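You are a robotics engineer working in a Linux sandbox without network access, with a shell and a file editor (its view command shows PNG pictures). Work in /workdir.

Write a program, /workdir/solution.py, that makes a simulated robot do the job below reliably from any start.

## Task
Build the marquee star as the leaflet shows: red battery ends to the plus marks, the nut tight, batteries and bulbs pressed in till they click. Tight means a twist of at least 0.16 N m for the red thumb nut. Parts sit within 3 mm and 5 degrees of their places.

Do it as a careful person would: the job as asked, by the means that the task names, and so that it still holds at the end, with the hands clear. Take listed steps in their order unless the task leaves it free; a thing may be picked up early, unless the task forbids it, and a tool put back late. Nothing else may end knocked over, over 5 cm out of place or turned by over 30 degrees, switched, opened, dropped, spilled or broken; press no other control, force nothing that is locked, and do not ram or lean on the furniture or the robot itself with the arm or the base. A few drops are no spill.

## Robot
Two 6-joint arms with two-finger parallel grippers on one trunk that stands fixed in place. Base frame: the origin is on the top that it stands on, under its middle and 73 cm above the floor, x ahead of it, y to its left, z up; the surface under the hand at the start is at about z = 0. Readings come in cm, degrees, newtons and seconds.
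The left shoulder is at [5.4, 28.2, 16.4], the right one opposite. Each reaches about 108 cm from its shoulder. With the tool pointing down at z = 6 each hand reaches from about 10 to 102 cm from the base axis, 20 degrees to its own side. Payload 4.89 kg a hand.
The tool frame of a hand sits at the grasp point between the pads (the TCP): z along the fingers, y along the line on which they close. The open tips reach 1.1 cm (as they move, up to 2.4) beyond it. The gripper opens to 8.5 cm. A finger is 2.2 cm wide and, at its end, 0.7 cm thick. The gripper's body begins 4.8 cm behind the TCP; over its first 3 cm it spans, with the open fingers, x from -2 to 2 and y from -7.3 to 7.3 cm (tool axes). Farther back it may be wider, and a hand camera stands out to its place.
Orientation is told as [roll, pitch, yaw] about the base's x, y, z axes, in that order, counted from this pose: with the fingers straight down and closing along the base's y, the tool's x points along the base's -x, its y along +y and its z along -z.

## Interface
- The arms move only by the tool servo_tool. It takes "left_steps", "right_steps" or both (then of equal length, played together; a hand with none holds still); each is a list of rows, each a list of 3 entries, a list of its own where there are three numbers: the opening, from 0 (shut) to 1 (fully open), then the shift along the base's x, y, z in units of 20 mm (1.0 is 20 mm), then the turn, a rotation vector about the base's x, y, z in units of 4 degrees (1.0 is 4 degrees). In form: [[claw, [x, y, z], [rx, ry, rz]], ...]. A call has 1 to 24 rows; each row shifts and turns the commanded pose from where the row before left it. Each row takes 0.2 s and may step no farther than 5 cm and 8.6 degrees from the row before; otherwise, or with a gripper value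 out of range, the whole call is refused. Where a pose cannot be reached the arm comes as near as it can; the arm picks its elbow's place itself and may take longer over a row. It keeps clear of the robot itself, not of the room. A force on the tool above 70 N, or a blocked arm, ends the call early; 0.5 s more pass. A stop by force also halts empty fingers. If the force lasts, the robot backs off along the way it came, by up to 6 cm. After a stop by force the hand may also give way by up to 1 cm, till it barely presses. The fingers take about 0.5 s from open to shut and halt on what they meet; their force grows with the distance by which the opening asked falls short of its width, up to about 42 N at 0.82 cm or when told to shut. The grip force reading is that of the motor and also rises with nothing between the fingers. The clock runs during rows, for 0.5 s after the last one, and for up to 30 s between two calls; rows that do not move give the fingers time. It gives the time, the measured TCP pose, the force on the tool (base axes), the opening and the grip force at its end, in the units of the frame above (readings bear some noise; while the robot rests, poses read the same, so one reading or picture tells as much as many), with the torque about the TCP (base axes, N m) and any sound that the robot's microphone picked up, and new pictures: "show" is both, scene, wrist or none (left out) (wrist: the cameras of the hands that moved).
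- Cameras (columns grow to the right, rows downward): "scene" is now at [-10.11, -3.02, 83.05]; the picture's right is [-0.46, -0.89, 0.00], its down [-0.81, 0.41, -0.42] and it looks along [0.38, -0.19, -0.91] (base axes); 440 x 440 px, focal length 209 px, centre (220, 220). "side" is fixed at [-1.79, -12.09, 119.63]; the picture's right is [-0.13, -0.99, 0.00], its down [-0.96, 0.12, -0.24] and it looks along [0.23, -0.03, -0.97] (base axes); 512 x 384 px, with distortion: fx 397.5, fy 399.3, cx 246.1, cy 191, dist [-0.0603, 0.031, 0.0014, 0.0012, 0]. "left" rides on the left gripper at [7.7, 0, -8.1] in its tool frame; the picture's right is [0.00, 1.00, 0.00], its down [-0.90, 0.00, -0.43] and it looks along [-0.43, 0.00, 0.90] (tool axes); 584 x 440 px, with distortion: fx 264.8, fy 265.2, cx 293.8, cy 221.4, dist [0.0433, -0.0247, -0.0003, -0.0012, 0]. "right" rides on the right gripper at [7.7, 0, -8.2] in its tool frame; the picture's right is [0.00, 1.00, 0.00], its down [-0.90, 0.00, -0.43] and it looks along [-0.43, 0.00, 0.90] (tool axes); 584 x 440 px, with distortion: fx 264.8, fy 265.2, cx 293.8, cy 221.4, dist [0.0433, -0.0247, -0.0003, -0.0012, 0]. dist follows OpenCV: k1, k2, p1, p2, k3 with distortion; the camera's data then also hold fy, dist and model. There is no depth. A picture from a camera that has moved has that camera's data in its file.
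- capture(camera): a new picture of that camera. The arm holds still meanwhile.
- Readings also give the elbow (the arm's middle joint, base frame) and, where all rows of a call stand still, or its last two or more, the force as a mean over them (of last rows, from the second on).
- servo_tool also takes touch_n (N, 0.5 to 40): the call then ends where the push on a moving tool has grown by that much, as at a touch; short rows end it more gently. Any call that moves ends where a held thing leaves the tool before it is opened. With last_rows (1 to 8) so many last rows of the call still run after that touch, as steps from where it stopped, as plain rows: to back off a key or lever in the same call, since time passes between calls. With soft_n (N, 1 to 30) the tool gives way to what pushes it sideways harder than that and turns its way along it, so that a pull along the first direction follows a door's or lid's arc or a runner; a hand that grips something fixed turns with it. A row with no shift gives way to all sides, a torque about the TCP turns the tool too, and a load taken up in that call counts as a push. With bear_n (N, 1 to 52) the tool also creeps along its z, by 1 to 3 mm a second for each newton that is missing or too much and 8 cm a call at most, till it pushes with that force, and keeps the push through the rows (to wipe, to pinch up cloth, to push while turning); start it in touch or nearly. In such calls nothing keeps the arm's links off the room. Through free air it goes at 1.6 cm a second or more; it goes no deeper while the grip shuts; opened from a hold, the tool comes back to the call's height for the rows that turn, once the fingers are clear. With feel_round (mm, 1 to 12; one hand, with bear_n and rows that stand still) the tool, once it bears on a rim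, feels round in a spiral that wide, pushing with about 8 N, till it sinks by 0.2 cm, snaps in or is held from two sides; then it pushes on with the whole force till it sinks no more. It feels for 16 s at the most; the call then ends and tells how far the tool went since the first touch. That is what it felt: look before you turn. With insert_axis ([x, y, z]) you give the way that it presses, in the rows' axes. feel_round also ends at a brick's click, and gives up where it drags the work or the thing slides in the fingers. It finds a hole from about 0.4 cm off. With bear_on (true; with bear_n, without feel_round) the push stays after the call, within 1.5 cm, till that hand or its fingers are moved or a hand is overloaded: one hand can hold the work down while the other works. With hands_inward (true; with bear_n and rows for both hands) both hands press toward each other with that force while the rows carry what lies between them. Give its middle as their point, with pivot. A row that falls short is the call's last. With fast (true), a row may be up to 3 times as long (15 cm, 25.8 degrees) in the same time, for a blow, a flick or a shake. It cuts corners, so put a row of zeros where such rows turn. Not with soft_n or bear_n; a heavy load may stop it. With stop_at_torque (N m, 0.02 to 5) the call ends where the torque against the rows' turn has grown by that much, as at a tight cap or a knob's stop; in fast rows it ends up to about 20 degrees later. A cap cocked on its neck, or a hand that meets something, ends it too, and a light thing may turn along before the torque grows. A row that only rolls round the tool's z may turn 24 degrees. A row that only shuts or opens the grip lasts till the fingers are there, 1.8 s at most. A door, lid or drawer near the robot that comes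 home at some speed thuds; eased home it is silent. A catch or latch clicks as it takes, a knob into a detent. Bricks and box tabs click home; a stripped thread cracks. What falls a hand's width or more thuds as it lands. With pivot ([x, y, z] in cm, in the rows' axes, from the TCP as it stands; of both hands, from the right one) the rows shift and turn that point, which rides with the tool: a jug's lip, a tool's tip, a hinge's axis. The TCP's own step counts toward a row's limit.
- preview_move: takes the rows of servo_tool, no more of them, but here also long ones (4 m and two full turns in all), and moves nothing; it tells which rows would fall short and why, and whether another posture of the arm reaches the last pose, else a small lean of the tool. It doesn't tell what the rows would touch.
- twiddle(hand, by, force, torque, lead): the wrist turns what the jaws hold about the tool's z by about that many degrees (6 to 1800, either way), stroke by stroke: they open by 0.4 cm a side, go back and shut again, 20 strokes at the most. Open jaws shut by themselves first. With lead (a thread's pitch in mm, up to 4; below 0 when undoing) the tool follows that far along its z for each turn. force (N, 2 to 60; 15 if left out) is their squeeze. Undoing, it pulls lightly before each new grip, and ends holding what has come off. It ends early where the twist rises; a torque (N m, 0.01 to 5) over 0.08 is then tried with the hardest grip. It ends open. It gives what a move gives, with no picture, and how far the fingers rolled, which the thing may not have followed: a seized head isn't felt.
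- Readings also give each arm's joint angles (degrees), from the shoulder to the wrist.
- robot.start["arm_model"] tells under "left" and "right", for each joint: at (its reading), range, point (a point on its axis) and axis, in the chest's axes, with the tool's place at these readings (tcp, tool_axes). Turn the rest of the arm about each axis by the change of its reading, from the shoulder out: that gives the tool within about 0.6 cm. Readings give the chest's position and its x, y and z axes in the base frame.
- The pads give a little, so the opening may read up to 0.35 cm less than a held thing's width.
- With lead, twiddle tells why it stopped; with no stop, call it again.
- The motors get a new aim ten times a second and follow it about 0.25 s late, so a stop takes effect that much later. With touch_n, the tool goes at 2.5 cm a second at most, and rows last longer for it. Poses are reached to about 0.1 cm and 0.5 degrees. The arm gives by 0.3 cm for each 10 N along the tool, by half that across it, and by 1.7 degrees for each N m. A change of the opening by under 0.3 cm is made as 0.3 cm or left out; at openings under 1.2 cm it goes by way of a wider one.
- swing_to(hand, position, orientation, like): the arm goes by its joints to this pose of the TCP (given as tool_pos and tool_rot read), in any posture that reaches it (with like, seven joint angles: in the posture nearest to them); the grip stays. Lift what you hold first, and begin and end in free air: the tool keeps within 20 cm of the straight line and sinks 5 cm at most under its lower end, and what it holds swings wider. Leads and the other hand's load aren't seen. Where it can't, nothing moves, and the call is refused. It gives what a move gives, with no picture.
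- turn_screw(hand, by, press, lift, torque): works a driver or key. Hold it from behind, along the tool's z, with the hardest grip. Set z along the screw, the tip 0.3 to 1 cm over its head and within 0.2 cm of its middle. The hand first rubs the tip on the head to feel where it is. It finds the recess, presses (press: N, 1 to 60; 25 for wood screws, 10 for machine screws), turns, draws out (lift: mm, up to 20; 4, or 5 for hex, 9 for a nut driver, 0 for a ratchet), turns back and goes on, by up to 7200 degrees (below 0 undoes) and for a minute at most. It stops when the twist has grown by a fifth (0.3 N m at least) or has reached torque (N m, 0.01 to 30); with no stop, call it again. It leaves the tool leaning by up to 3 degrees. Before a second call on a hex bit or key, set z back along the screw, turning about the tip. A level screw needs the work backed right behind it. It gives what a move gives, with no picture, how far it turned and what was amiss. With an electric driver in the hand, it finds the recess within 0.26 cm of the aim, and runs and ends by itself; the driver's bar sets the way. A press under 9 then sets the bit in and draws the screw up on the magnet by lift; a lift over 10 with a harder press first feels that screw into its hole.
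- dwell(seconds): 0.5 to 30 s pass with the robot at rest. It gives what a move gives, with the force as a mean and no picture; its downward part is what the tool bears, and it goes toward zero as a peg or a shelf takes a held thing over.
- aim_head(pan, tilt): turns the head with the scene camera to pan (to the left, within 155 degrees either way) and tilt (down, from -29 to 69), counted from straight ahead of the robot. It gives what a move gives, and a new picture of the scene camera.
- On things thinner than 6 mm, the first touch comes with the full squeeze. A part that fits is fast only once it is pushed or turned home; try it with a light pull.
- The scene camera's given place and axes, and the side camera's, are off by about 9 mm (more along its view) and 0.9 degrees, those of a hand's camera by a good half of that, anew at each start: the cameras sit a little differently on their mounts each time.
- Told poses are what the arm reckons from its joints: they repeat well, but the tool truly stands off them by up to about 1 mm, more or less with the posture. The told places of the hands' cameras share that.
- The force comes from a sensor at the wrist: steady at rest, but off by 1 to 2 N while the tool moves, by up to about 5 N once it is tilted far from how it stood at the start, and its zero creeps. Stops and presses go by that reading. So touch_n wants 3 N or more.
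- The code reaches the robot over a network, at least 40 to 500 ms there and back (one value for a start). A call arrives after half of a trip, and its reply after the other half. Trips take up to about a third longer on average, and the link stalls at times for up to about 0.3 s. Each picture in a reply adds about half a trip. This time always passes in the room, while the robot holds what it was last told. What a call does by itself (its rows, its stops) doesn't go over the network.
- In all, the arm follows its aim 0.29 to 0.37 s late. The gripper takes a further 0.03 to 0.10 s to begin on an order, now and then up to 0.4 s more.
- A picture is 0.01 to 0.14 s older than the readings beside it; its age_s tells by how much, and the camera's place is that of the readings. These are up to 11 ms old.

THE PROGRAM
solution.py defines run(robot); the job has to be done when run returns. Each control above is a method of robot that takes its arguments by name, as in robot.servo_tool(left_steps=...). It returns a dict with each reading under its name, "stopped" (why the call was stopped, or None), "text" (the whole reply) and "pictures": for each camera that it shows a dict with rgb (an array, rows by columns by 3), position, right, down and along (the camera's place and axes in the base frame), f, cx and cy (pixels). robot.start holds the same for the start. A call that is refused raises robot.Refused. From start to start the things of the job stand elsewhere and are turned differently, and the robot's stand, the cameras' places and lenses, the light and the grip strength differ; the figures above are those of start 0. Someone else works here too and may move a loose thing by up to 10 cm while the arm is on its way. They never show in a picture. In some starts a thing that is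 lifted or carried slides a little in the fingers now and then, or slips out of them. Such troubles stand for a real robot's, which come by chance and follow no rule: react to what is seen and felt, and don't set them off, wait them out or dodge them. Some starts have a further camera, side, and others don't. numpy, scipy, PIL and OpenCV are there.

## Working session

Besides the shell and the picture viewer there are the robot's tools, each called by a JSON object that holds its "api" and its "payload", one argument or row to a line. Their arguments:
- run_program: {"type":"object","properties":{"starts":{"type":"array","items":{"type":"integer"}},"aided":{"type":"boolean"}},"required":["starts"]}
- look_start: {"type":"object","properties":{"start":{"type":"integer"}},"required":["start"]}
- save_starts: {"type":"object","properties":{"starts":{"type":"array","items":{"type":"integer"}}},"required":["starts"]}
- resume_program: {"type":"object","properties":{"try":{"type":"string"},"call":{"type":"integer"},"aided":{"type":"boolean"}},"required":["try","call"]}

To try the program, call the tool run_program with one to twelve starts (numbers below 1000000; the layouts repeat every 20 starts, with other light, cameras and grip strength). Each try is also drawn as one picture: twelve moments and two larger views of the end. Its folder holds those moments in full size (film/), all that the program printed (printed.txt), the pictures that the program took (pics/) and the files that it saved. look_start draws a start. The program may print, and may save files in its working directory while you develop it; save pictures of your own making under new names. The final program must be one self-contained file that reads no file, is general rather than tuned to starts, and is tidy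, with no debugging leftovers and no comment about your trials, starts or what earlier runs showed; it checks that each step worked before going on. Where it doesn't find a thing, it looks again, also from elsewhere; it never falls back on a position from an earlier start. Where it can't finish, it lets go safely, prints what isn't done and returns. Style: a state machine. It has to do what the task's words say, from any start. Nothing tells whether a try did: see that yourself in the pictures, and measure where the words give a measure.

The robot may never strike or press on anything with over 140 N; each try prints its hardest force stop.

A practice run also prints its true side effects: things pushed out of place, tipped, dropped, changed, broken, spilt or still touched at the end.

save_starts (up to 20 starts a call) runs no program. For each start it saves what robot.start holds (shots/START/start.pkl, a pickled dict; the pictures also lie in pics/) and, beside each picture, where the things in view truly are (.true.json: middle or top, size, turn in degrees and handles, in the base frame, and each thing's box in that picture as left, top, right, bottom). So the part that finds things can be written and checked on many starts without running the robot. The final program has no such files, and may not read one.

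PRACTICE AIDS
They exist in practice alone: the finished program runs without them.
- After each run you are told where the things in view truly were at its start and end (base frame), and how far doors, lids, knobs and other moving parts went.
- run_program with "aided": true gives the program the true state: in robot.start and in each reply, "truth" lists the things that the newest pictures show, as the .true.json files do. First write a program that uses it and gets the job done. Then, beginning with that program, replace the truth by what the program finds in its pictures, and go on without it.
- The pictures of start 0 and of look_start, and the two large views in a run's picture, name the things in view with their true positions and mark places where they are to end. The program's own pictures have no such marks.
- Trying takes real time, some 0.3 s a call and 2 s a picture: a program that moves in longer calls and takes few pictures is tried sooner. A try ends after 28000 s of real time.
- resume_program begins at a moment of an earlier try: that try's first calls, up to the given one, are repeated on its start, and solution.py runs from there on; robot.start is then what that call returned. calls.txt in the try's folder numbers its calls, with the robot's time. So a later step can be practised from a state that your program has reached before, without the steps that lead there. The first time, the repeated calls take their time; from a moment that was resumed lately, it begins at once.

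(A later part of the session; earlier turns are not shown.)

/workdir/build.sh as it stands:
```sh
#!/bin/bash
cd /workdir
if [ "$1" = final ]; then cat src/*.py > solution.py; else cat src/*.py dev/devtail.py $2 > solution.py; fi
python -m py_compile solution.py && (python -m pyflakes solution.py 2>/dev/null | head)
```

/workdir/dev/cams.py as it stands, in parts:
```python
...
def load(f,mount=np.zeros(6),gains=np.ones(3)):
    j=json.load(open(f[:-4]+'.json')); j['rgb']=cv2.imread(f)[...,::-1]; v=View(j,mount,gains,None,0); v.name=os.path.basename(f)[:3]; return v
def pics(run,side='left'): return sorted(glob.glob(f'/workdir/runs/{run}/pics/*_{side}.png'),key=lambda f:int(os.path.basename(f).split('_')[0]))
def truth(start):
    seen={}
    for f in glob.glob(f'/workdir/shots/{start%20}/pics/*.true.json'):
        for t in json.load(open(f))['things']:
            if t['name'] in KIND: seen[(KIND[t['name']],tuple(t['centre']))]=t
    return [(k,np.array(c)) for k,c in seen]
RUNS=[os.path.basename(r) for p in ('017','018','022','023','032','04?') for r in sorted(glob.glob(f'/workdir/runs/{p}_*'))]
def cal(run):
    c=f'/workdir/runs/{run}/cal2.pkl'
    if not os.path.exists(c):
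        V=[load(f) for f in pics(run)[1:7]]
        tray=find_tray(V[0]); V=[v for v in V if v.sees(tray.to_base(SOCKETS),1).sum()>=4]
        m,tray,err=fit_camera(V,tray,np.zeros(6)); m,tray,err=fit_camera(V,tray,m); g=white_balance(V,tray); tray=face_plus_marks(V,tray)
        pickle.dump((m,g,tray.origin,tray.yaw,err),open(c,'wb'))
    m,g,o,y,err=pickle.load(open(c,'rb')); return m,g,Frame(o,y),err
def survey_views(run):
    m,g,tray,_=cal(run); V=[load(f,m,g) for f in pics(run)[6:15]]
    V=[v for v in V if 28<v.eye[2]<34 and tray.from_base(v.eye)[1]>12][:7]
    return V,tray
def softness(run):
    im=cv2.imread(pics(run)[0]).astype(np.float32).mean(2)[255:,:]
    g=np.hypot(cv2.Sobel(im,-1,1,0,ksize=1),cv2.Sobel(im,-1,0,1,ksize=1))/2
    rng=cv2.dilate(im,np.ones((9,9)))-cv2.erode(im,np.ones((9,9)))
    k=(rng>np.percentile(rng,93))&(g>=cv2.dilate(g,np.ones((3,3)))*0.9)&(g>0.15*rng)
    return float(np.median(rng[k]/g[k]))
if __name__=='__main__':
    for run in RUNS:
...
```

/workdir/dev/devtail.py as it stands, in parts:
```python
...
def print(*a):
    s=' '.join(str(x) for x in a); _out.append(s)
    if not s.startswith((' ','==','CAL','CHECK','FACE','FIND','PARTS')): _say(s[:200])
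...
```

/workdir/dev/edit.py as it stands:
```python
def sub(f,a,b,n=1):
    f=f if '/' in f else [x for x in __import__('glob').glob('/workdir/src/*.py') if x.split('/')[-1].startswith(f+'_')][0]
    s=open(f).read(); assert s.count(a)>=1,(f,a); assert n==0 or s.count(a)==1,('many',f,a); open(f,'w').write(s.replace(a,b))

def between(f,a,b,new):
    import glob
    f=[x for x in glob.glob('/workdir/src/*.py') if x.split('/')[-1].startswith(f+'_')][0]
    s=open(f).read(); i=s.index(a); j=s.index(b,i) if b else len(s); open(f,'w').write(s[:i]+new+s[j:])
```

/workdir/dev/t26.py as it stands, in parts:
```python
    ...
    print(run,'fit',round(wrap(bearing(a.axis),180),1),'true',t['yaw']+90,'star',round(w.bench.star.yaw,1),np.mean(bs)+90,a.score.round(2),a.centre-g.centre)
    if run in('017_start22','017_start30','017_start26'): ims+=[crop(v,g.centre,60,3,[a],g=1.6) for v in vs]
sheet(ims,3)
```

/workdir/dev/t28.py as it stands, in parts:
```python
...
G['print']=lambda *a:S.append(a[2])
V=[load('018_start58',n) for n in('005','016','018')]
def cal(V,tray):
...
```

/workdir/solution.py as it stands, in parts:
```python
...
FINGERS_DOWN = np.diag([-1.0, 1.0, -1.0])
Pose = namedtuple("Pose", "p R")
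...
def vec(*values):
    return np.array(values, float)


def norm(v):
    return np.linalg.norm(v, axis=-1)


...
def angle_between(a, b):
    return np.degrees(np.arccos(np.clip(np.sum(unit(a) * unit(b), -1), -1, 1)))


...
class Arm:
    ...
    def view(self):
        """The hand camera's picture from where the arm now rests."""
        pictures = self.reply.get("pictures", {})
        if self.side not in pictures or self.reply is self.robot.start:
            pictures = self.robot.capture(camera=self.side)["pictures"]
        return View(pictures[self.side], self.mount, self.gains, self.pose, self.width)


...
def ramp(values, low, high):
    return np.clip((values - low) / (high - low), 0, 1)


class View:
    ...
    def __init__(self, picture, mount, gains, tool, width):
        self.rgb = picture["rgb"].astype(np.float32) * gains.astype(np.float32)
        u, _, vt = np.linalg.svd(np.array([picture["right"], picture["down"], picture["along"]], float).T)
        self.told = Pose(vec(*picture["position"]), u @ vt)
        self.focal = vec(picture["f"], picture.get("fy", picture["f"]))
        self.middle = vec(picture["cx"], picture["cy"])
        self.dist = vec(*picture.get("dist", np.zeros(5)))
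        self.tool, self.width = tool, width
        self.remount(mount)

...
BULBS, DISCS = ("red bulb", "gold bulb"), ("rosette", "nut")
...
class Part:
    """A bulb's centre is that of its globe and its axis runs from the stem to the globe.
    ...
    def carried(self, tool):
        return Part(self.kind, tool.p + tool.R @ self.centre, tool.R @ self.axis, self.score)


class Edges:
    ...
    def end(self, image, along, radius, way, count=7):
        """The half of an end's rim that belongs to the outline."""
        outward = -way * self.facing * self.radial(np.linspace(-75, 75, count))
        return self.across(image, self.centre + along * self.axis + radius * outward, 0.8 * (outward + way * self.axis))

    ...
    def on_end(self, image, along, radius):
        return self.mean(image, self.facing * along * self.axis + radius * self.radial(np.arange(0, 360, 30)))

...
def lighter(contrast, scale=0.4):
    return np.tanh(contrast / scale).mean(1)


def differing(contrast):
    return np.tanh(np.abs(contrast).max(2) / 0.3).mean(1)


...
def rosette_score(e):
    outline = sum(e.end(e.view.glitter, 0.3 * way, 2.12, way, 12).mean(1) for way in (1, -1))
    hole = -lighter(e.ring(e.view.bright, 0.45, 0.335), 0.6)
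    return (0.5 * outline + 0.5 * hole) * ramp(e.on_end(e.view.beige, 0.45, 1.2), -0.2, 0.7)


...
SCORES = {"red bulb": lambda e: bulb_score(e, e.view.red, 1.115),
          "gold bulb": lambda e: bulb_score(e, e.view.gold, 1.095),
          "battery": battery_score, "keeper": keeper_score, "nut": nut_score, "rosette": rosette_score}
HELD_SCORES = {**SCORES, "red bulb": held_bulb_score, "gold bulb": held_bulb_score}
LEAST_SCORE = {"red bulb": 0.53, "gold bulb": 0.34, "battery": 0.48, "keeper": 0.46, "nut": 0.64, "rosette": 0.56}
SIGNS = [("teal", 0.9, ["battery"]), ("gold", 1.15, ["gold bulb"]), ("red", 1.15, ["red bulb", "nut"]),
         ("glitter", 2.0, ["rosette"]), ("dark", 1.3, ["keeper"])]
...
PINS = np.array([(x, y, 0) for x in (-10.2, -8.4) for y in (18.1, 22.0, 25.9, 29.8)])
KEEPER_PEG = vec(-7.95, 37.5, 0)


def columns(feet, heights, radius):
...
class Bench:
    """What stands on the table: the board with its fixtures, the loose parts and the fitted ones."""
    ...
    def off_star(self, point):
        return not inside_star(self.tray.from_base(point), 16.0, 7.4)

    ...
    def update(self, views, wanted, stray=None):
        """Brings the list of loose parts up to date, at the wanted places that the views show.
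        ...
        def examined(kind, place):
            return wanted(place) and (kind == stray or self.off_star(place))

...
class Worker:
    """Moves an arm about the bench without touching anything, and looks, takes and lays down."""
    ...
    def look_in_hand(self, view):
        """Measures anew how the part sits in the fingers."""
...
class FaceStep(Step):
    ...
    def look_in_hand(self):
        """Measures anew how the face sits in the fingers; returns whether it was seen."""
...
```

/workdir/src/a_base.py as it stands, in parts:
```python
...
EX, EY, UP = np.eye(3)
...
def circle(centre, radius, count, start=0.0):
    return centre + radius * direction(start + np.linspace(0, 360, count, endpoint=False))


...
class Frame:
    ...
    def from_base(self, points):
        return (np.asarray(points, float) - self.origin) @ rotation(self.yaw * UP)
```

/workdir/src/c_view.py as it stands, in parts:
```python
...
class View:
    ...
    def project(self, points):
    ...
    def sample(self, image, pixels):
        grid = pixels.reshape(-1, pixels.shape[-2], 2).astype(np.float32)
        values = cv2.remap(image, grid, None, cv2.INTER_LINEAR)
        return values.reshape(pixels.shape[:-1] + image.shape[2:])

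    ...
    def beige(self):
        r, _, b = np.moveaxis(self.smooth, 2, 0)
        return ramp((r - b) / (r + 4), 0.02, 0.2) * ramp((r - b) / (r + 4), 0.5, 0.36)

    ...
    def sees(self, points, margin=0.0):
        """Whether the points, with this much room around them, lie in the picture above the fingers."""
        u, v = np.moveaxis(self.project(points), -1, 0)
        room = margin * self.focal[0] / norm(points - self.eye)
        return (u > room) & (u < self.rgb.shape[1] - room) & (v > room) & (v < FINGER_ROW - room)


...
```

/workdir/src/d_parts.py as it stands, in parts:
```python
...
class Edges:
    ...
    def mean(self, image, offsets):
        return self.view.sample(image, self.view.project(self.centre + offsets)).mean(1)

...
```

View /tmp/m.png

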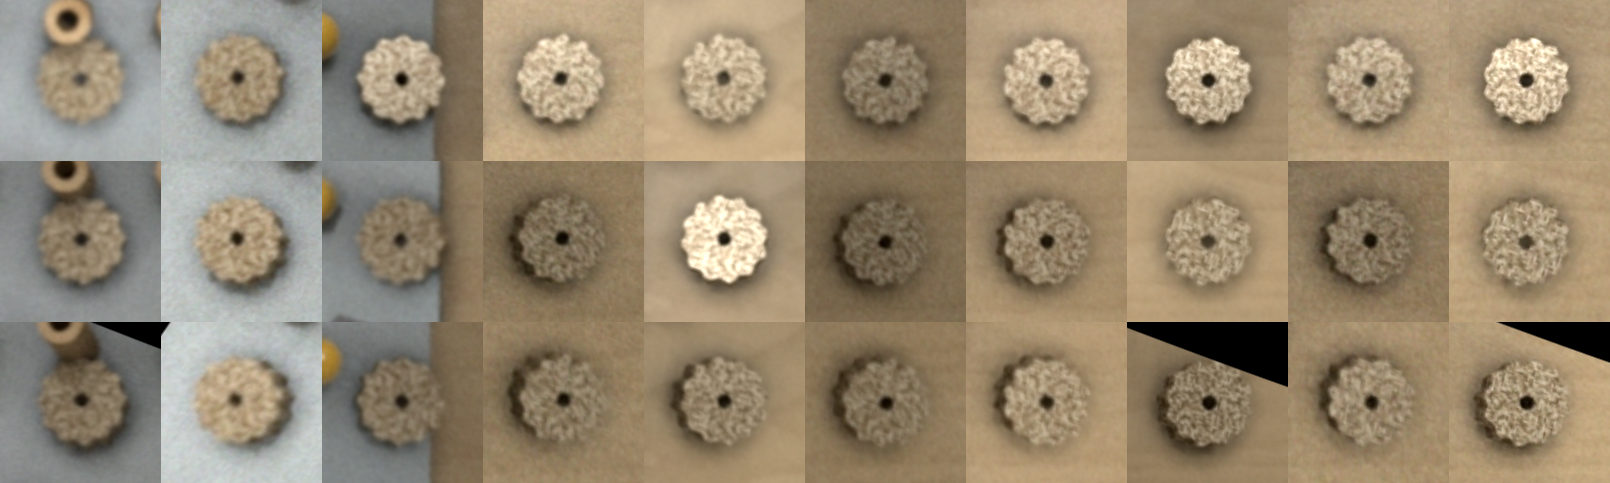

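```bash
cd /workdir/dev && cat > c3.py <<'E'
from cams import *
R=[]
for run in RUNS:
    try: V,tray=survey_views(run)
    except Exception: continue
    if not V: continue
    P=[c for k,c in truth(int(run.split('start')[1])) if k=='rosette'][0]+0.4*UP
    o=[]
    for v in [v for v in V if v.sees(P,2.5)]:
        s=cv2.GaussianBlur(np.minimum(np.abs(v.bright-cv2.medianBlur(v.bright,5)),0.1),(0,0),1.5)
        at=lambda im,r: np.median(v.sample(im,v.project(circle(P,r,16))[None]))
        wood=s[:252][v.beige[:252]>0.8]
        o.append((at(s,1.2),np.median(s[:252]),np.median(wood),np.percentile(wood,80),at(s,3.2)))
    R.append((softness(run),run[4:],P[2],*np.mean(o,0)*1000))
for r in sorted(R)[::-1][:12]+sorted(R)[::-1][12::4]: print('%.2f %9s z%.1f ros %.0f  bg %.1f wood %.1f wood80 %.1f near %.1f'%r)
a=np.array([r[3:] for r in R]); print('ratio ros/bg',np.percentile(a[:,0]/a[:,1],[0,10,50,100]),'bg',np.percentile(a[:,1],[0,50,100]),'wood80/bg',np.percentile(a[:,3]/a[:,1],[0,50,100]))
E
python c3.py
```

```text
3.19  start205 z1.8 ros 21  bg 5.4 wood 4.9 wood80 6.7 near 5.4
3.01   start34 z1.8 ros 24  bg 9.0 wood 8.6 wood80 10.9 near 7.7
2.82   start55 z1.8 ros 29  bg 10.0 wood 10.1 wood80 13.0 near 7.6
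2.81   start53 z1.8 ros 26  bg 7.6 wood 7.3 wood80 9.5 near 9.2
2.80  start208 z1.8 ros 24  bg 5.8 wood 5.8 wood80 7.3 near 5.8
2.57  start116 z1.8 ros 31  bg 4.9 wood 5.0 wood80 6.7 near 4.3
2.52   start65 z1.8 ros 30  bg 4.4 wood 4.1 wood80 6.1 near 4.3
2.51   start33 z1.8 ros 33  bg 5.1 wood 4.8 wood80 6.4 near 6.6
2.51   start57 z1.8 ros 33  bg 7.1 wood 7.0 wood80 9.1 near 6.1
2.51  start114 z1.8 ros 33  bg 7.0 wood 7.2 wood80 9.3 near 5.0
2.49   start28 z1.8 ros 34  bg 7.7 wood 7.8 wood80 9.9 near 7.7
2.48  start106 z0.9 ros 36  bg 8.9 wood 9.1 wood80 12.1 near 9.2
2.47  start103 z1.8 ros 34  bg 8.0 wood 7.9 wood80 10.2 near 6.8
2.40  start107 z0.9 ros 34  bg 7.4 wood 7.2 wood80 9.6 near 7.1
2.37   start60 z1.8 ros 34  bg 10.6 wood 10.7 wood80 13.6 near 9.2
2.33  start230 z0.9 ros 36  bg 3.1 wood 3.0 wood80 4.4 near 3.0
2.31   start31 z0.9 ros 38  bg 7.2 wood 7.0 wood80 9.5 near 6.7
2.27   start21 z1.8 ros 37  bg 6.1 wood 5.7 wood80 7.5 near 6.2
2.19   start50 z0.9 ros 38  bg 3.4 wood 3.2 wood80 4.6 near 3.4
2.11  start215 z1.8 ros 41  bg 5.5 wood 5.5 wood80 7.2 near 4.3
2.04   start41 z1.8 ros 46  bg 9.0 wood 8.9 wood80 11.3 near 8.2
2.00  start111 z0.9 ros 42  bg 4.0 wood 3.7 wood80 5.4 near 3.5
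1.91   start54 z1.8 ros 54  bg 10.3 wood 10.4 wood80 13.3 near 9.0
1.85   start75 z1.8 ros 51  bg 4.2 wood 4.0 wood80 5.5 near 3.4
ratio ros/bg [ 2.67  3.79  6.07 15.29] bg [ 3.05  6.54 10.56] wood80/bg [1.22 1.3  1.48]
```

```bash
cd /workdir/dev && cat > c4.py <<'E'
from cams import *
import solution as S, time
from multiprocessing import Pool
def speck(self):
    s=cv2.GaussianBlur(np.minimum(np.abs(self.bright-cv2.medianBlur(self.bright,5)),0.1),(0,0),1.5)+0.001
    return ramp(s/np.median(s),1.3,2.2)*self.beige
def pinhole(self):
    ring=np.zeros((19,19),np.uint8); cv2.circle(ring,(9,9),8,1)
    return ramp(cv2.erode(cv2.GaussianBlur(self.bright,(0,0),1.5),ring)-self.bright,0.08,0.3)*cv2.erode(cv2.blur(self.beige,(5,5)),ring)
for n,f in (('speck',speck),('pinhole',pinhole)):
    p=cached_property(f); p.__set_name__(View,n); setattr(View,n,p)
def score_b(e):
    outline=sum(differing(e.end(e.view.tones,0.3*way,2.12,way,12)) for way in (1,-1))/2
    hole=-lighter(e.ring(e.view.bright,0.45,0.335),0.6)
    return (0.5*outline+0.5*hole)*ramp(e.on_end(e.view.speck,0.45,1.4),-0.2,0.7)
VAR={'A':(S.rosette_score,('glitter',2.0)),'B':(score_b,('pinhole',0.35))}
def degrade(v,sig,noise):
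    if sig: v.rgb=np.clip(cv2.GaussianBlur(v.rgb,(0,0),sig)+np.random.default_rng(1).normal(0,noise,v.rgb.shape[:2])[...,None],0,255).astype(np.float32)
    return v
def close_views(run,P):
    m,g,tray,_=cal(run); out=[]
    fs=pics(run)
    for a,b in zip(fs,fs[1:]):
        pa,pb=[np.array(json.load(open(f[:-4]+'.json'))['position']) for f in (a,b)]
        if abs(norm(pa-pb)-9)<0.3 and abs(pa[2]-pb[2])<0.3 and abs(norm((pa+pb)/2-P)-19)<1.6 and norm(((pa+pb)/2-P)[:2])<2.5: out=[load(f,m,g) for f in (a,b)]; break
    return out
def one(a):
    run,var,sig,noise=a; S.SCORES['rosette'],sign=VAR[var]; S.SIGNS[:]=[sign+(['rosette'],)]; S.LEAST_SCORE['rosette']=-1
    V,tray=survey_views(run); P=[c for k,c in truth(int(run.split('start')[1])) if k=='rosette'][0]; res=[]
    for views in (V,close_views(run,P)):
        b=Bench(tray); b.update([degrade(v,sig,noise) for v in views],lambda p:True)
        t=[p for p in b.loose if norm(p.centre-P)<1]; f=[p for p in b.loose if norm(p.centre-P)>=2.5]; fb=max(f,key=lambda p:p.score,default=None)
        res+=[t[0].score if t else (0 if views else np.nan),fb.score if f else 0,len(b.loose),*(t[0].centre-P if t else [np.nan]*3),angle_between(t[0].axis,UP) if t else np.nan]
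    return res
def report(var,sig=0,noise=0,runs=None):
    runs=runs or [r for r in RUNS if r!='018_start58']; t0=time.time()
    with Pool(2) as p: R=np.array(p.map(one,[(r,var,sig,noise) for r in runs]))
    for name,k in (('survey',0),('close',7)):
        a=R[:,k:k+7]; print(var,sig,name,'n',np.isfinite(a[:,0]).sum(),'true',np.nanpercentile(a[:,0],[0,5,50]),'false',np.percentile(a[:,1],[50,95,100]),'spots',a[:,2].mean().round(1),'xy',np.nanpercentile(norm(a[:,3:5]),[50,95,100]),'z',np.nanpercentile(a[:,5],[0,50,100]),'tilt',np.nanpercentile(a[:,6],[95,100]))
        print('    worst true',[(runs[i][9:],round(a[i,0],2)) for i in np.argsort(a[:,0])[:4]],'false',[(runs[i][9:],round(a[i,1],2)) for i in np.argsort(-a[:,1])[:3]])
    print('   ',round(time.time()-t0),'s'); return R
if __name__=='__main__':
    cv2.setNumThreads(0)
    for v in 'AB': report(v)
E
export OMP_NUM_THREADS=1 OPENBLAS_NUM_THREADS=1; timeout 570 python c4.py 2>&1 | sed 's/np.float64//g'
```

```text
A 0 survey n 59 true [0.   0.68 0.88] false [0.   0.   0.29] spots 1.0 xy [0.09 0.18 0.24] z [-0.19 -0.03  0.27] tilt [ 0.   12.53]
    worst true [('34', (0.0)), ('205', (0.0)), ('208', (0.66)), ('110', (0.68))] false [('60', (0.29)), ('21', (0.0)), ('23', (0.0))]
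A 0 close n 50 true [0.63 0.64 0.8 ] false [0. 0. 0.] spots 0.8 xy [0.1  0.17 0.2 ] z [-0.16 -0.    0.22] tilt [4.21 8.02]
    worst true [('53', (0.63)), ('110', (0.64)), ('208', (0.64)), ('59', (0.64))] false [('21', (0.0)), ('22', (0.0)), ('23', (0.0))]
    35 s
B 0 survey n 59 true [0.63 0.67 0.75] false [0.51 0.59 0.61] spots 11.0 xy [0.1  0.19 0.25] z [-0.16 -0.06  0.04] tilt [0. 0.]
    worst true [('205', (0.63)), ('200', (0.65)), ('60', (0.66)), ('62', (0.68))] false [('26', (0.61)), ('67', (0.6)), ('58', (0.6))]
B 0 close n 50 true [0.   0.65 0.72] false [0. 0. 0.] spots 0.8 xy [0.09 0.17 0.2 ] z [-0.15 -0.05  0.05] tilt [0. 0.]
    worst true [('109', (0.0)), ('73', (0.0)), ('53', (0.63)), ('230', (0.66))] false [('21', (0.0)), ('22', (0.0)), ('23', (0.0))]
    151 s
```

```bash
cd /workdir/dev && cat > c5.py <<'E'
from c4 import *
def score_c(e):
    outline=sum(differing(e.end(e.view.tones,0.3*way,2.12,way,12)) for way in (1,-1))/2
    hole=-lighter(e.ring(e.view.bright,0.45,0.335),0.6)
    body=np.minimum(e.on_end(e.view.speck,0.45,0.95),e.on_end(e.view.speck,0.45,1.6))
    return (0.5*outline+0.5*hole)*ramp(body,-0.2,0.85)
VAR['C']=(score_c,('speck',2.0)); VAR['D']=(score_c,('pinhole',0.35))
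if __name__=='__main__':
    cv2.setNumThreads(0)
    S.SCORES['rosette']=score_b; S.SIGNS[:]=[('pinhole',0.35,['rosette'])]; S.LEAST_SCORE['rosette']=-1
    for run in ('017_start26','022_start67'):
        V,tray=survey_views(run); b=Bench(tray); b.update(V,lambda p:True)
        for p in sorted(b.loose,key=lambda p:-p.score)[:4]: print(run,tray.from_base(p.centre),p.axis,round(p.score,2))
    for v in 'C': report(v)
E
export OMP_NUM_THREADS=1 OPENBLAS_NUM_THREADS=1; timeout 570 python c5.py 2>&1 | sed 's/np.float64//g'
```

```text
017_start26 [12.33 51.57  0.46] [0. 0. 1.] 0.71
017_start26 [ 3.94 33.44  2.1 ] [0.42 0.28 0.87] 0.61
017_start26 [ 4.09 28.5   2.35] [ 0.28 -0.59  0.76] 0.54
017_start26 [ 4.21 23.41  2.58] [-0.22 -0.73  0.64] 0.46
022_start67 [12.79 50.63  0.45] [0. 0. 1.] 0.73
022_start67 [ 3.74 17.63  2.19] [ 0.19 -0.46  0.87] 0.6
022_start67 [-2.23 28.36  2.33] [ 0.58 -0.18  0.8 ] 0.47
022_start67 [-2.22 33.58  2.33] [0.58 0.18 0.79] 0.47
C 0 survey n 59 true [0.63 0.67 0.75] false [0.38 0.48 0.49] spots 12.5 xy [0.09 0.17 0.25] z [-0.16 -0.06  0.11] tilt [0. 0.]
    worst true [('205', (0.63)), ('200', (0.65)), ('60', (0.66)), ('62', (0.68))] false [('27', (0.49)), ('107', (0.48)), ('67', (0.48))]
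C 0 close n 50 true [0.63 0.68 0.72] false [0.   0.   0.18] spots 0.9 xy [0.09 0.17 0.2 ] z [-0.15 -0.05  0.05] tilt [0. 0.]
    worst true [('53', (0.63)), ('230', (0.66)), ('79', (0.68)), ('110', (0.68))] false [('109', (0.18)), ('21', (0.0)), ('23', (0.0))]
    153 s
```

```bash
cd /workdir && cat > dev/e.py <<'E'
from edit import *
between('c','''    def glitter(self):''','''    @cached_property
    def dark(self):''','''    def glitter(self):
        """Beige speckle, measured against the picture's own grain."""
        speckle = np.minimum(np.abs(self.bright - cv2.medianBlur(self.bright, 5)), 0.1)
        speckle = cv2.GaussianBlur(speckle, (0, 0), 1.5) + 0.001
        return ramp(speckle / np.median(speckle), 1.3, 2.2) * self.beige

''')
between('d','def rosette_score(e):','def keeper_edges','''def rosette_score(e):
    outline = sum(differing(e.end(e.view.tones, 0.3 * way, 2.12, way, 12)) for way in (1, -1)) / 2
    hole = -lighter(e.ring(e.view.bright, 0.45, 0.335), 0.6)
    glitter = np.minimum(e.on_end(e.view.glitter, 0.45, 0.95), e.on_end(e.view.glitter, 0.45, 1.6))
    return (0.5 * outline + 0.5 * hole) * ramp(glitter, -0.2, 0.85)


''')
E
cd dev && python e.py && cd .. && ./build.sh final && cd dev && cat > c6.py <<'E'
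from cams import *
import solution as S
for run in [r for r in RUNS if r.startswith('022')]+['024_start101','024_start110']:
    L=pickle.load(open(f'/workdir/runs/{run}/log.pkl','rb')); C=pickle.load(open(f'/workdir/runs/{run}/cal.pkl','rb')); m,g=C['left']
    rep={n:r for n,t,name,kw,r in L if name!='note'}
    for n,t,name,kw,_ in L:
        if name=='note' and kw['before'][0]=='rosette':
            r=rep[n]; pos=np.array(r['pictures']['left']['position'])
            f=min(pics(run),key=lambda f:norm(pos-json.load(open(f[:-4]+'.json'))['position'])); v=load(f,m,g)
            v.tool=Pose(np.array(r['left_tool_pos']),Rotation.from_euler('xyz',r['left_tool_rot'],degrees=True).as_matrix()@FINGERS_DOWN)
            w=Worker.__new__(Worker); w.check_hold=lambda:None; w.held=Part(*kw['before']); w.look_in_hand(v)
            T=[t['centre'] for t in r.get('truth',[]) if t['name']=='glitter rosette']
            old=Part('rosette',*kw['after'][:2])
            print(run[4:],'old',old.carried(v.tool).centre-T[0],round(kw['after'][2],2),'new',w.held.carried(v.tool).centre-T[0],round(w.held.score,2))
E
export OMP_NUM_THREADS=1 OPENBLAS_NUM_THREADS=1; python c6.py
cat > c7.py <<'E'
from cams import *
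from multiprocessing import Pool
import solution as S
def one(a):
    run,sig,noise=a; V,tray=survey_views(run)
    for v in V:
        if sig: v.rgb=np.clip(cv2.GaussianBlur(v.rgb,(0,0),sig)+np.random.default_rng(1).normal(0,noise,v.rgb.shape[:2])[...,None],0,255).astype(np.float32)
    b=Bench(tray); b.update(V,lambda p:True); T=truth(int(run.split('start')[1])); low={}; miss=[]; used=[]
    for k,c in T:
        m=[p for p in b.loose if p.kind==k and norm((p.at(-1.2) if k in BULBS else p.centre)-c)<1.6]
        if m: low[k]=min(low.get(k,9),m[0].score-LEAST_SCORE[k]); used+=m
        else: miss.append((k,c.tolist()))
    return f"{run[9:]} blur {sig} margins "+' '.join(f'{k[:4]} {low[k]:.2f}' for k in sorted(low))+f" MISS {miss} FALSE {[(p.kind,round(p.score,2)) for p in b.loose if p not in used]}"
if __name__=='__main__':
    cv2.setNumThreads(0)
    runs=['032_start205','017_start34','018_start55','018_start53','032_start208']
    with Pool(2) as p:
        for s in p.imap(one,[(r,0,0) for r in runs]+[(r,0.55,1.2) for r in runs]+[(r,0.8,1.5) for r in ('023_start106','023_start107','032_start230','022_start79')]): print(s)
E
timeout 500 python c7.py | sed 's/np.float64//g'
```

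```text
start58 old [ 0.04  0.07 -0.02] 0.43 new [0.02 0.12 0.05] 0.49
start59 old [-0.05  0.01  0.17] 0.52 new [-0.   -0.03  0.13] 0.47
start60 old [-0.05  0.07  0.12] 0.57 new [-0.04 -0.03  0.02] 0.56
start62 old [-0.04  0.07  0.04] 0.45 new [-0.03  0.09  0.03] 0.46
start63 old [ 0.18 -0.25 -0.23] 0.42 new [ 0.15 -0.23 -0.19] 0.49
start65 old [-0.08  0.09  0.18] 0.4 new [ 0.01 -0.02  0.03] 0.49
start67 old [-0.18  0.12  0.39] 0.51 new [-0.14  0.11  0.34] 0.48
start68 old [-0.05  0.13  0.3 ] 0.49 new [ 0.04 -0.04  0.07] 0.49
start69 old [0.15 0.   0.03] 0.54 new [ 0.12 -0.03  0.05] 0.55
start73 old [-0.03  0.03 -0.04] 0.54 new [-0.07 -0.01 -0.05] 0.49
start75 old [0.16 0.06 0.1 ] 0.6 new [ 0.18 -0.01  0.02] 0.54
start79 old [-0.07  0.09  0.19] 0.59 new [-0.02 -0.02  0.11] 0.56
start101 old [ 0.08 -0.2   0.04] 0.5 new [ 0.07 -0.14  0.16] 0.48
start110 old [0.14 0.03 0.11] 0.59 new [0.11 0.1  0.23] 0.46
205 blur 0 margins batt 0.14 gold 0.12 keep 0.26 nut 0.13 red  0.09 rose 0.07 MISS [] FALSE []
34 blur 0 margins batt 0.18 gold 0.17 keep 0.28 nut 0.17 red  0.12 rose 0.18 MISS [] FALSE []
55 blur 0 margins batt 0.19 gold 0.23 keep 0.27 nut 0.17 red  0.10 rose 0.14 MISS [] FALSE []
53 blur 0 margins batt 0.13 gold 0.18 keep 0.28 nut 0.21 red  0.06 rose 0.19 MISS [] FALSE []
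208 blur 0 margins batt 0.24 gold 0.20 keep 0.28 nut 0.17 red  0.10 rose 0.15 MISS [] FALSE [('keeper', np.float32(0.46))]
205 blur 0.55 margins batt 0.12 gold 0.09 keep 0.24 nut 0.10 red  0.08 rose 0.02 MISS [] FALSE []
34 blur 0.55 margins batt 0.16 gold 0.14 keep 0.26 nut 0.15 red  0.10 rose 0.13 MISS [] FALSE []
55 blur 0.55 margins batt 0.18 gold 0.19 keep 0.26 nut 0.14 red  0.08 rose 0.12 MISS [] FALSE []
53 blur 0.55 margins batt 0.12 gold 0.16 keep 0.26 nut 0.18 red  0.05 rose 0.14 MISS [] FALSE []
208 blur 0.55 margins batt 0.23 gold 0.17 keep 0.26 nut 0.15 red  0.08 rose 0.12 MISS [] FALSE [('keeper', np.float32(0.46))]
106 blur 0.8 margins batt 0.14 gold 0.05 keep 0.22 nut 0.17 red  0.08 rose 0.13 MISS [] FALSE []
107 blur 0.8 margins batt 0.14 gold 0.11 keep 0.25 nut 0.12 red  0.04 rose 0.09 MISS [] FALSE []
230 blur 0.8 margins batt 0.17 gold 0.13 keep 0.24 nut 0.20 red  0.06 rose 0.12 MISS [] FALSE []
79 blur 0.8 margins batt 0.23 gold 0.10 keep 0.26 nut 0.15 red  0.11 rose 0.11 MISS [] FALSE []
```

```bash
cd /workdir/dev && cat > c8.py <<'E'
from cams import *
from multiprocessing import Pool
import solution as S
BASE=dict(LEAST_SCORE)
def one(run):
    for k in BASE: S.LEAST_SCORE[k]=BASE[k]-0.12
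    V,tray=survey_views(run); b=Bench(tray); b.update(V,lambda p:True); T=truth(int(run.split('start')[1])); out=[]; used=[]
    for k,c in T:
        m=[p for p in b.loose if p.kind==k and norm((p.at(-1.2) if k in BULBS else p.centre)-c)<1.6]
        used+=m[:1]; out.append((k,True,float(m[0].score) if m else 0,run[9:],tray.from_base(c).round(0).tolist()))
    return out+[(p.kind,False,float(p.score),run[9:],tray.from_base(p.centre).round(0).tolist()) for p in b.loose if p not in used]
if __name__=='__main__':
    cv2.setNumThreads(0)
    with Pool(2) as p: R=sum(p.map(one,[r for r in RUNS if r!='018_start58']),[])
    for k in BASE:
        t=sorted((round(s,2),r,c) for kk,ok,s,r,c in R if kk==k and ok); f=sorted(((round(s,2),r,c) for kk,ok,s,r,c in R if kk==k and not ok),reverse=True)
        print(k,BASE[k],'n',len(t),'lowest',t[:4],'\n    false',len(f),f[:4])
E
export OMP_NUM_THREADS=1 OPENBLAS_NUM_THREADS=1; time timeout 575 python c8.py; grep -h -A1 "== keeper:locate" ../runs/0{17,18,22,24}_*/log.txt | grep part | awk '{for(i=1;i<=NF;i++) if($i=="true") print $(i-1)}' | sort -n | uniq -c | tr '\n' ' '
```

```text
red bulb 0.53 n 295 lowest [(0.59, '107', [10.0, 18.0, 2.0]), (0.59, '27', [10.0, 18.0, 2.0]), (0.59, '53', [1.0, 21.0, 2.0]), (0.6, '213', [1.0, 21.0, 2.0])] 
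    false 0 []
gold bulb 0.34 n 295 lowest [(0, '116', [3.0, 15.0, 2.0]), (0, '236', [3.0, 15.0, 2.0]), (0, '56', [3.0, 15.0, 2.0]), (0.38, '23', [15.0, 16.0, 2.0])] 
    false 0 []
battery 0.48 n 118 lowest [(0.61, '200', [-6.0, 47.0, 1.0]), (0.61, '53', [-14.0, 19.0, 1.0]), (0.62, '205', [-18.0, 12.0, 1.0]), (0.64, '103', [-0.0, 49.0, 1.0])] 
    false 0 []
keeper 0.46 n 59 lowest [(0.7, '101', [-8.0, 38.0, 2.0]), (0.7, '23', [-8.0, 37.0, 2.0]), (0.71, '116', [-8.0, 38.0, 2.0]), (0.71, '58', [-8.0, 37.0, 2.0])] 
    false 9 [(0.46, '208', [-27.0, 34.0, 0.0]), (0.44, '60', [-31.0, 28.0, 0.0]), (0.42, '60', [-27.0, 25.0, 0.0]), (0.41, '106', [-32.0, 26.0, 0.0])]
nut 0.64 n 59 lowest [(0.77, '205', [-5.0, 23.0, 2.0]), (0.8, '107', [-2.0, 25.0, 2.0]), (0.81, '208', [10.0, 34.0, 2.0]), (0.81, '218', [-14.0, 23.0, 1.0])] 
    false 0 []
rosette 0.56 n 59 lowest [(0.63, '205', [7.0, 23.0, 1.0]), (0.65, '200', [20.0, 28.0, 1.0]), (0.66, '60', [20.0, 28.0, 1.0]), (0.68, '22', [19.0, 29.0, 1.0])] 
    false 12 [(0.53, '200', [-28.0, 25.0, 0.0]), (0.49, '27', [4.0, 18.0, 2.0]), (0.48, '67', [4.0, 18.0, 2.0]), (0.48, '30', [4.0, 39.0, 3.0])]
      1 0.6       3 0.63       2 0.64       2 0.65       3 0.66       5 0.67       9 0.68       3 0.69       5 0.7       2 0.71       2 0.72 
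real	6m18.503s
user	11m55.357s
sys	0m12.095s
```

```bash
cd /workdir && cat > dev/e.py <<'E'
from edit import *
sub('e','''KEEPER_PEG = vec(-7.95, 37.5, 0)
''','''KEEPER_PEG = vec(-7.95, 37.5, 0)
MAST_FOOT = 7.0     # so near the base frame's origin, the cameras see the robot itself
''')
sub('e','return wanted(place) and (kind == stray or self.off_star(place))','return wanted(place) and norm(place[:2]) > MAST_FOOT and (kind == stray or self.off_star(place))')
sub('d','"rosette": 0.56}','"rosette": 0.54}')
E
cd dev && python e.py && cd .. && ./build.sh final; grep -n -i -E "open\(|truth|debug|pickle|imwrite|trial|\btry [0-9]|start [0-9]|TODO|ROLL=" solution.py; awk 'length>120' solution.py | wc -l; diff final_v2.py solution.py; cp solution.py final_v3.py; md5sum solution.py
```

```text
0
396,397c396,399
<         speckle = self.bright - cv2.medianBlur(self.bright, 5)
<         return ramp(cv2.GaussianBlur(np.minimum(np.abs(speckle), 0.1) * self.beige, (0, 0), 1.5), 0.015, 0.05)
---
>         """Beige speckle, measured against the picture's own grain."""
>         speckle = np.minimum(np.abs(self.bright - cv2.medianBlur(self.bright, 5)), 0.1)
>         speckle = cv2.GaussianBlur(speckle, (0, 0), 1.5) + 0.001
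>         return ramp(speckle / np.median(speckle), 1.3, 2.2) * self.beige
665c667
<     outline = sum(e.end(e.view.glitter, 0.3 * way, 2.12, way, 12).mean(1) for way in (1, -1))
---
>     outline = sum(differing(e.end(e.view.tones, 0.3 * way, 2.12, way, 12)) for way in (1, -1)) / 2
667c669,670
<     return (0.5 * outline + 0.5 * hole) * ramp(e.on_end(e.view.beige, 0.45, 1.2), -0.2, 0.7)
---
>     glitter = np.minimum(e.on_end(e.view.glitter, 0.45, 0.95), e.on_end(e.view.glitter, 0.45, 1.6))
>     return (0.5 * outline + 0.5 * hole) * ramp(glitter, -0.2, 0.85)
694c697
< LEAST_SCORE = {"red bulb": 0.53, "gold bulb": 0.34, "battery": 0.48, "keeper": 0.46, "nut": 0.64, "rosette": 0.56}
---
> LEAST_SCORE = {"red bulb": 0.53, "gold bulb": 0.34, "battery": 0.48, "keeper": 0.46, "nut": 0.64, "rosette": 0.54}
725a729
> MAST_FOOT = 7.0     # so near the base frame's origin, the cameras see the robot itself
893c897
<             return wanted(place) and (kind == stray or self.off_star(place))
---
>             return wanted(place) and norm(place[:2]) > MAST_FOOT and (kind == stray or self.off_star(place))
f9e87c9e8356b5409883b41bb787fadc  solution.py
```

{"api": "save_starts", "payload": {
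  "starts": [300,301,302,303,304,305,306,307,308,309,310,311,312,313,314,315,316,317,318,319]
}}

```text
shots/300: start.pkl, pics/000_scene.true.json, pics/000_right.true.json, pics/000_left.true.json, pics/000_side.true.json
shots/301: start.pkl, pics/000_scene.true.json, pics/000_right.true.json, pics/000_left.true.json, pics/000_side.true.json
shots/302: start.pkl, pics/000_scene.true.json, pics/000_right.true.json, pics/000_left.true.json, pics/000_side.true.json
shots/303: start.pkl, pics/000_scene.true.json, pics/000_right.true.json, pics/000_left.true.json, pics/000_side.true.json
shots/304: start.pkl, pics/000_scene.true.json, pics/000_right.true.json, pics/000_left.true.json, pics/000_side.true.json
shots/305: start.pkl, pics/000_scene.true.json, pics/000_right.true.json, pics/000_left.true.json, pics/000_side.true.json
shots/306: start.pkl, pics/000_scene.true.json, pics/000_right.true.json, pics/000_left.true.json, pics/000_side.true.json
shots/307: start.pkl, pics/000_scene.true.json, pics/000_right.true.json, pics/000_left.true.json, pics/000_side.true.json
shots/308: start.pkl, pics/000_scene.true.json, pics/000_right.true.json, pics/000_left.true.json, pics/000_side.true.json
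shots/309: start.pkl, pics/000_scene.true.json, pics/000_right.true.json, pics/000_left.true.json, pics/000_side.true.json
shots/310: start.pkl, pics/000_scene.true.json, pics/000_right.true.json, pics/000_left.true.json, pics/000_side.true.json
shots/311: start.pkl, pics/000_scene.true.json, pics/000_right.true.json, pics/000_left.true.json, pics/000_side.true.json
shots/312: start.pkl, pics/000_scene.true.json, pics/000_right.true.json, pics/000_left.true.json, pics/000_side.true.json
shots/313: start.pkl, pics/000_scene.true.json, pics/000_right.true.json, pics/000_left.true.json, pics/000_side.true.json
shots/314: start.pkl, pics/000_scene.true.json, pics/000_right.true.json, pics/000_left.true.json, pics/000_side.true.json
shots/315: start.pkl, pics/000_scene.true.json, pics/000_right.true.json, pics/000_left.true.json, pics/000_side.true.json
shots/316: start.pkl, pics/000_scene.true.json, pics/000_right.true.json, pics/000_left.true.json, pics/000_side.true.json
shots/317: start.pkl, pics/000_scene.true.json, pics/000_right.true.json, pics/000_left.true.json, pics/000_side.true.json
shots/318: start.pkl, pics/000_scene.true.json, pics/000_right.true.json, pics/000_left.true.json, pics/000_side.true.json
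shots/319: start.pkl, pics/000_scene.true.json, pics/000_right.true.json, pics/000_left.true.json, pics/000_side.true.json
```

{"api": "save_starts", "payload": {
  "starts": [320,321,322,323,324,325,326,327,328,329,330,331,332,333,334,335,336,337,338,339]
}}

```text
shots/320: start.pkl, pics/000_scene.true.json, pics/000_right.true.json, pics/000_left.true.json, pics/000_side.true.json
shots/321: start.pkl, pics/000_scene.true.json, pics/000_right.true.json, pics/000_left.true.json, pics/000_side.true.json
shots/322: start.pkl, pics/000_scene.true.json, pics/000_right.true.json, pics/000_left.true.json, pics/000_side.true.json
shots/323: start.pkl, pics/000_scene.true.json, pics/000_right.true.json, pics/000_left.true.json, pics/000_side.true.json
shots/324: start.pkl, pics/000_scene.true.json, pics/000_right.true.json, pics/000_left.true.json, pics/000_side.true.json
shots/325: start.pkl, pics/000_scene.true.json, pics/000_right.true.json, pics/000_left.true.json, pics/000_side.true.json
shots/326: start.pkl, pics/000_scene.true.json, pics/000_right.true.json, pics/000_left.true.json, pics/000_side.true.json
shots/327: start.pkl, pics/000_scene.true.json, pics/000_right.true.json, pics/000_left.true.json, pics/000_side.true.json
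shots/328: start.pkl, pics/000_scene.true.json, pics/000_right.true.json, pics/000_left.true.json, pics/000_side.true.json
shots/329: start.pkl, pics/000_scene.true.json, pics/000_right.true.json, pics/000_left.true.json, pics/000_side.true.json
shots/330: start.pkl, pics/000_scene.true.json, pics/000_right.true.json, pics/000_left.true.json, pics/000_side.true.json
shots/331: start.pkl, pics/000_scene.true.json, pics/000_right.true.json, pics/000_left.true.json, pics/000_side.true.json
shots/332: start.pkl, pics/000_scene.true.json, pics/000_right.true.json, pics/000_left.true.json, pics/000_side.true.json
shots/333: start.pkl, pics/000_scene.true.json, pics/000_right.true.json, pics/000_left.true.json, pics/000_side.true.json
shots/334: start.pkl, pics/000_scene.true.json, pics/000_right.true.json, pics/000_left.true.json, pics/000_side.true.json
shots/335: start.pkl, pics/000_scene.true.json, pics/000_right.true.json, pics/000_left.true.json, pics/000_side.true.json
shots/336: start.pkl, pics/000_scene.true.json, pics/000_right.true.json, pics/000_left.true.json, pics/000_side.true.json
shots/337: start.pkl, pics/000_scene.true.json, pics/000_right.true.json, pics/000_left.true.json, pics/000_side.true.json
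shots/338: start.pkl, pics/000_scene.true.json, pics/000_right.true.json, pics/000_left.true.json, pics/000_side.true.json
shots/339: start.pkl, pics/000_scene.true.json, pics/000_right.true.json, pics/000_left.true.json, pics/000_side.true.json
```

```bash
cd /workdir/dev && python - <<'E'
import cams,os
from cams import *
out=[]
for s in range(300,340):
    r=[]
    for side in ('left','right'):
        cams.pics=lambda run,side=side:[f'/workdir/shots/{s}/pics/000_{side}.png']
        r.append(round(cams.softness(0),2))
    out.append((s,*r))
print('left',sorted(out,key=lambda o:-o[1])[:8]); print('right',sorted(out,key=lambda o:-o[2])[:6]); print('sharp',sorted(out,key=lambda o:o[1])[:3])
E
```

```text
left [(323, 3.14, 2.33), (314, 3.08, 2.35), (301, 2.99, 2.16), (319, 2.95, 2.38), (328, 2.91, 2.69), (333, 2.86, 2.26), (325, 2.72, 2.19), (326, 2.72, 2.12)]
right [(310, 2.47, 3.32), (334, 2.31, 2.94), (303, 2.69, 2.88), (317, 2.35, 2.79), (328, 2.91, 2.69), (302, 2.44, 2.68)]
sharp [(324, 1.84, 2.43), (304, 1.87, 2.28), (312, 1.9, 2.27)]
```

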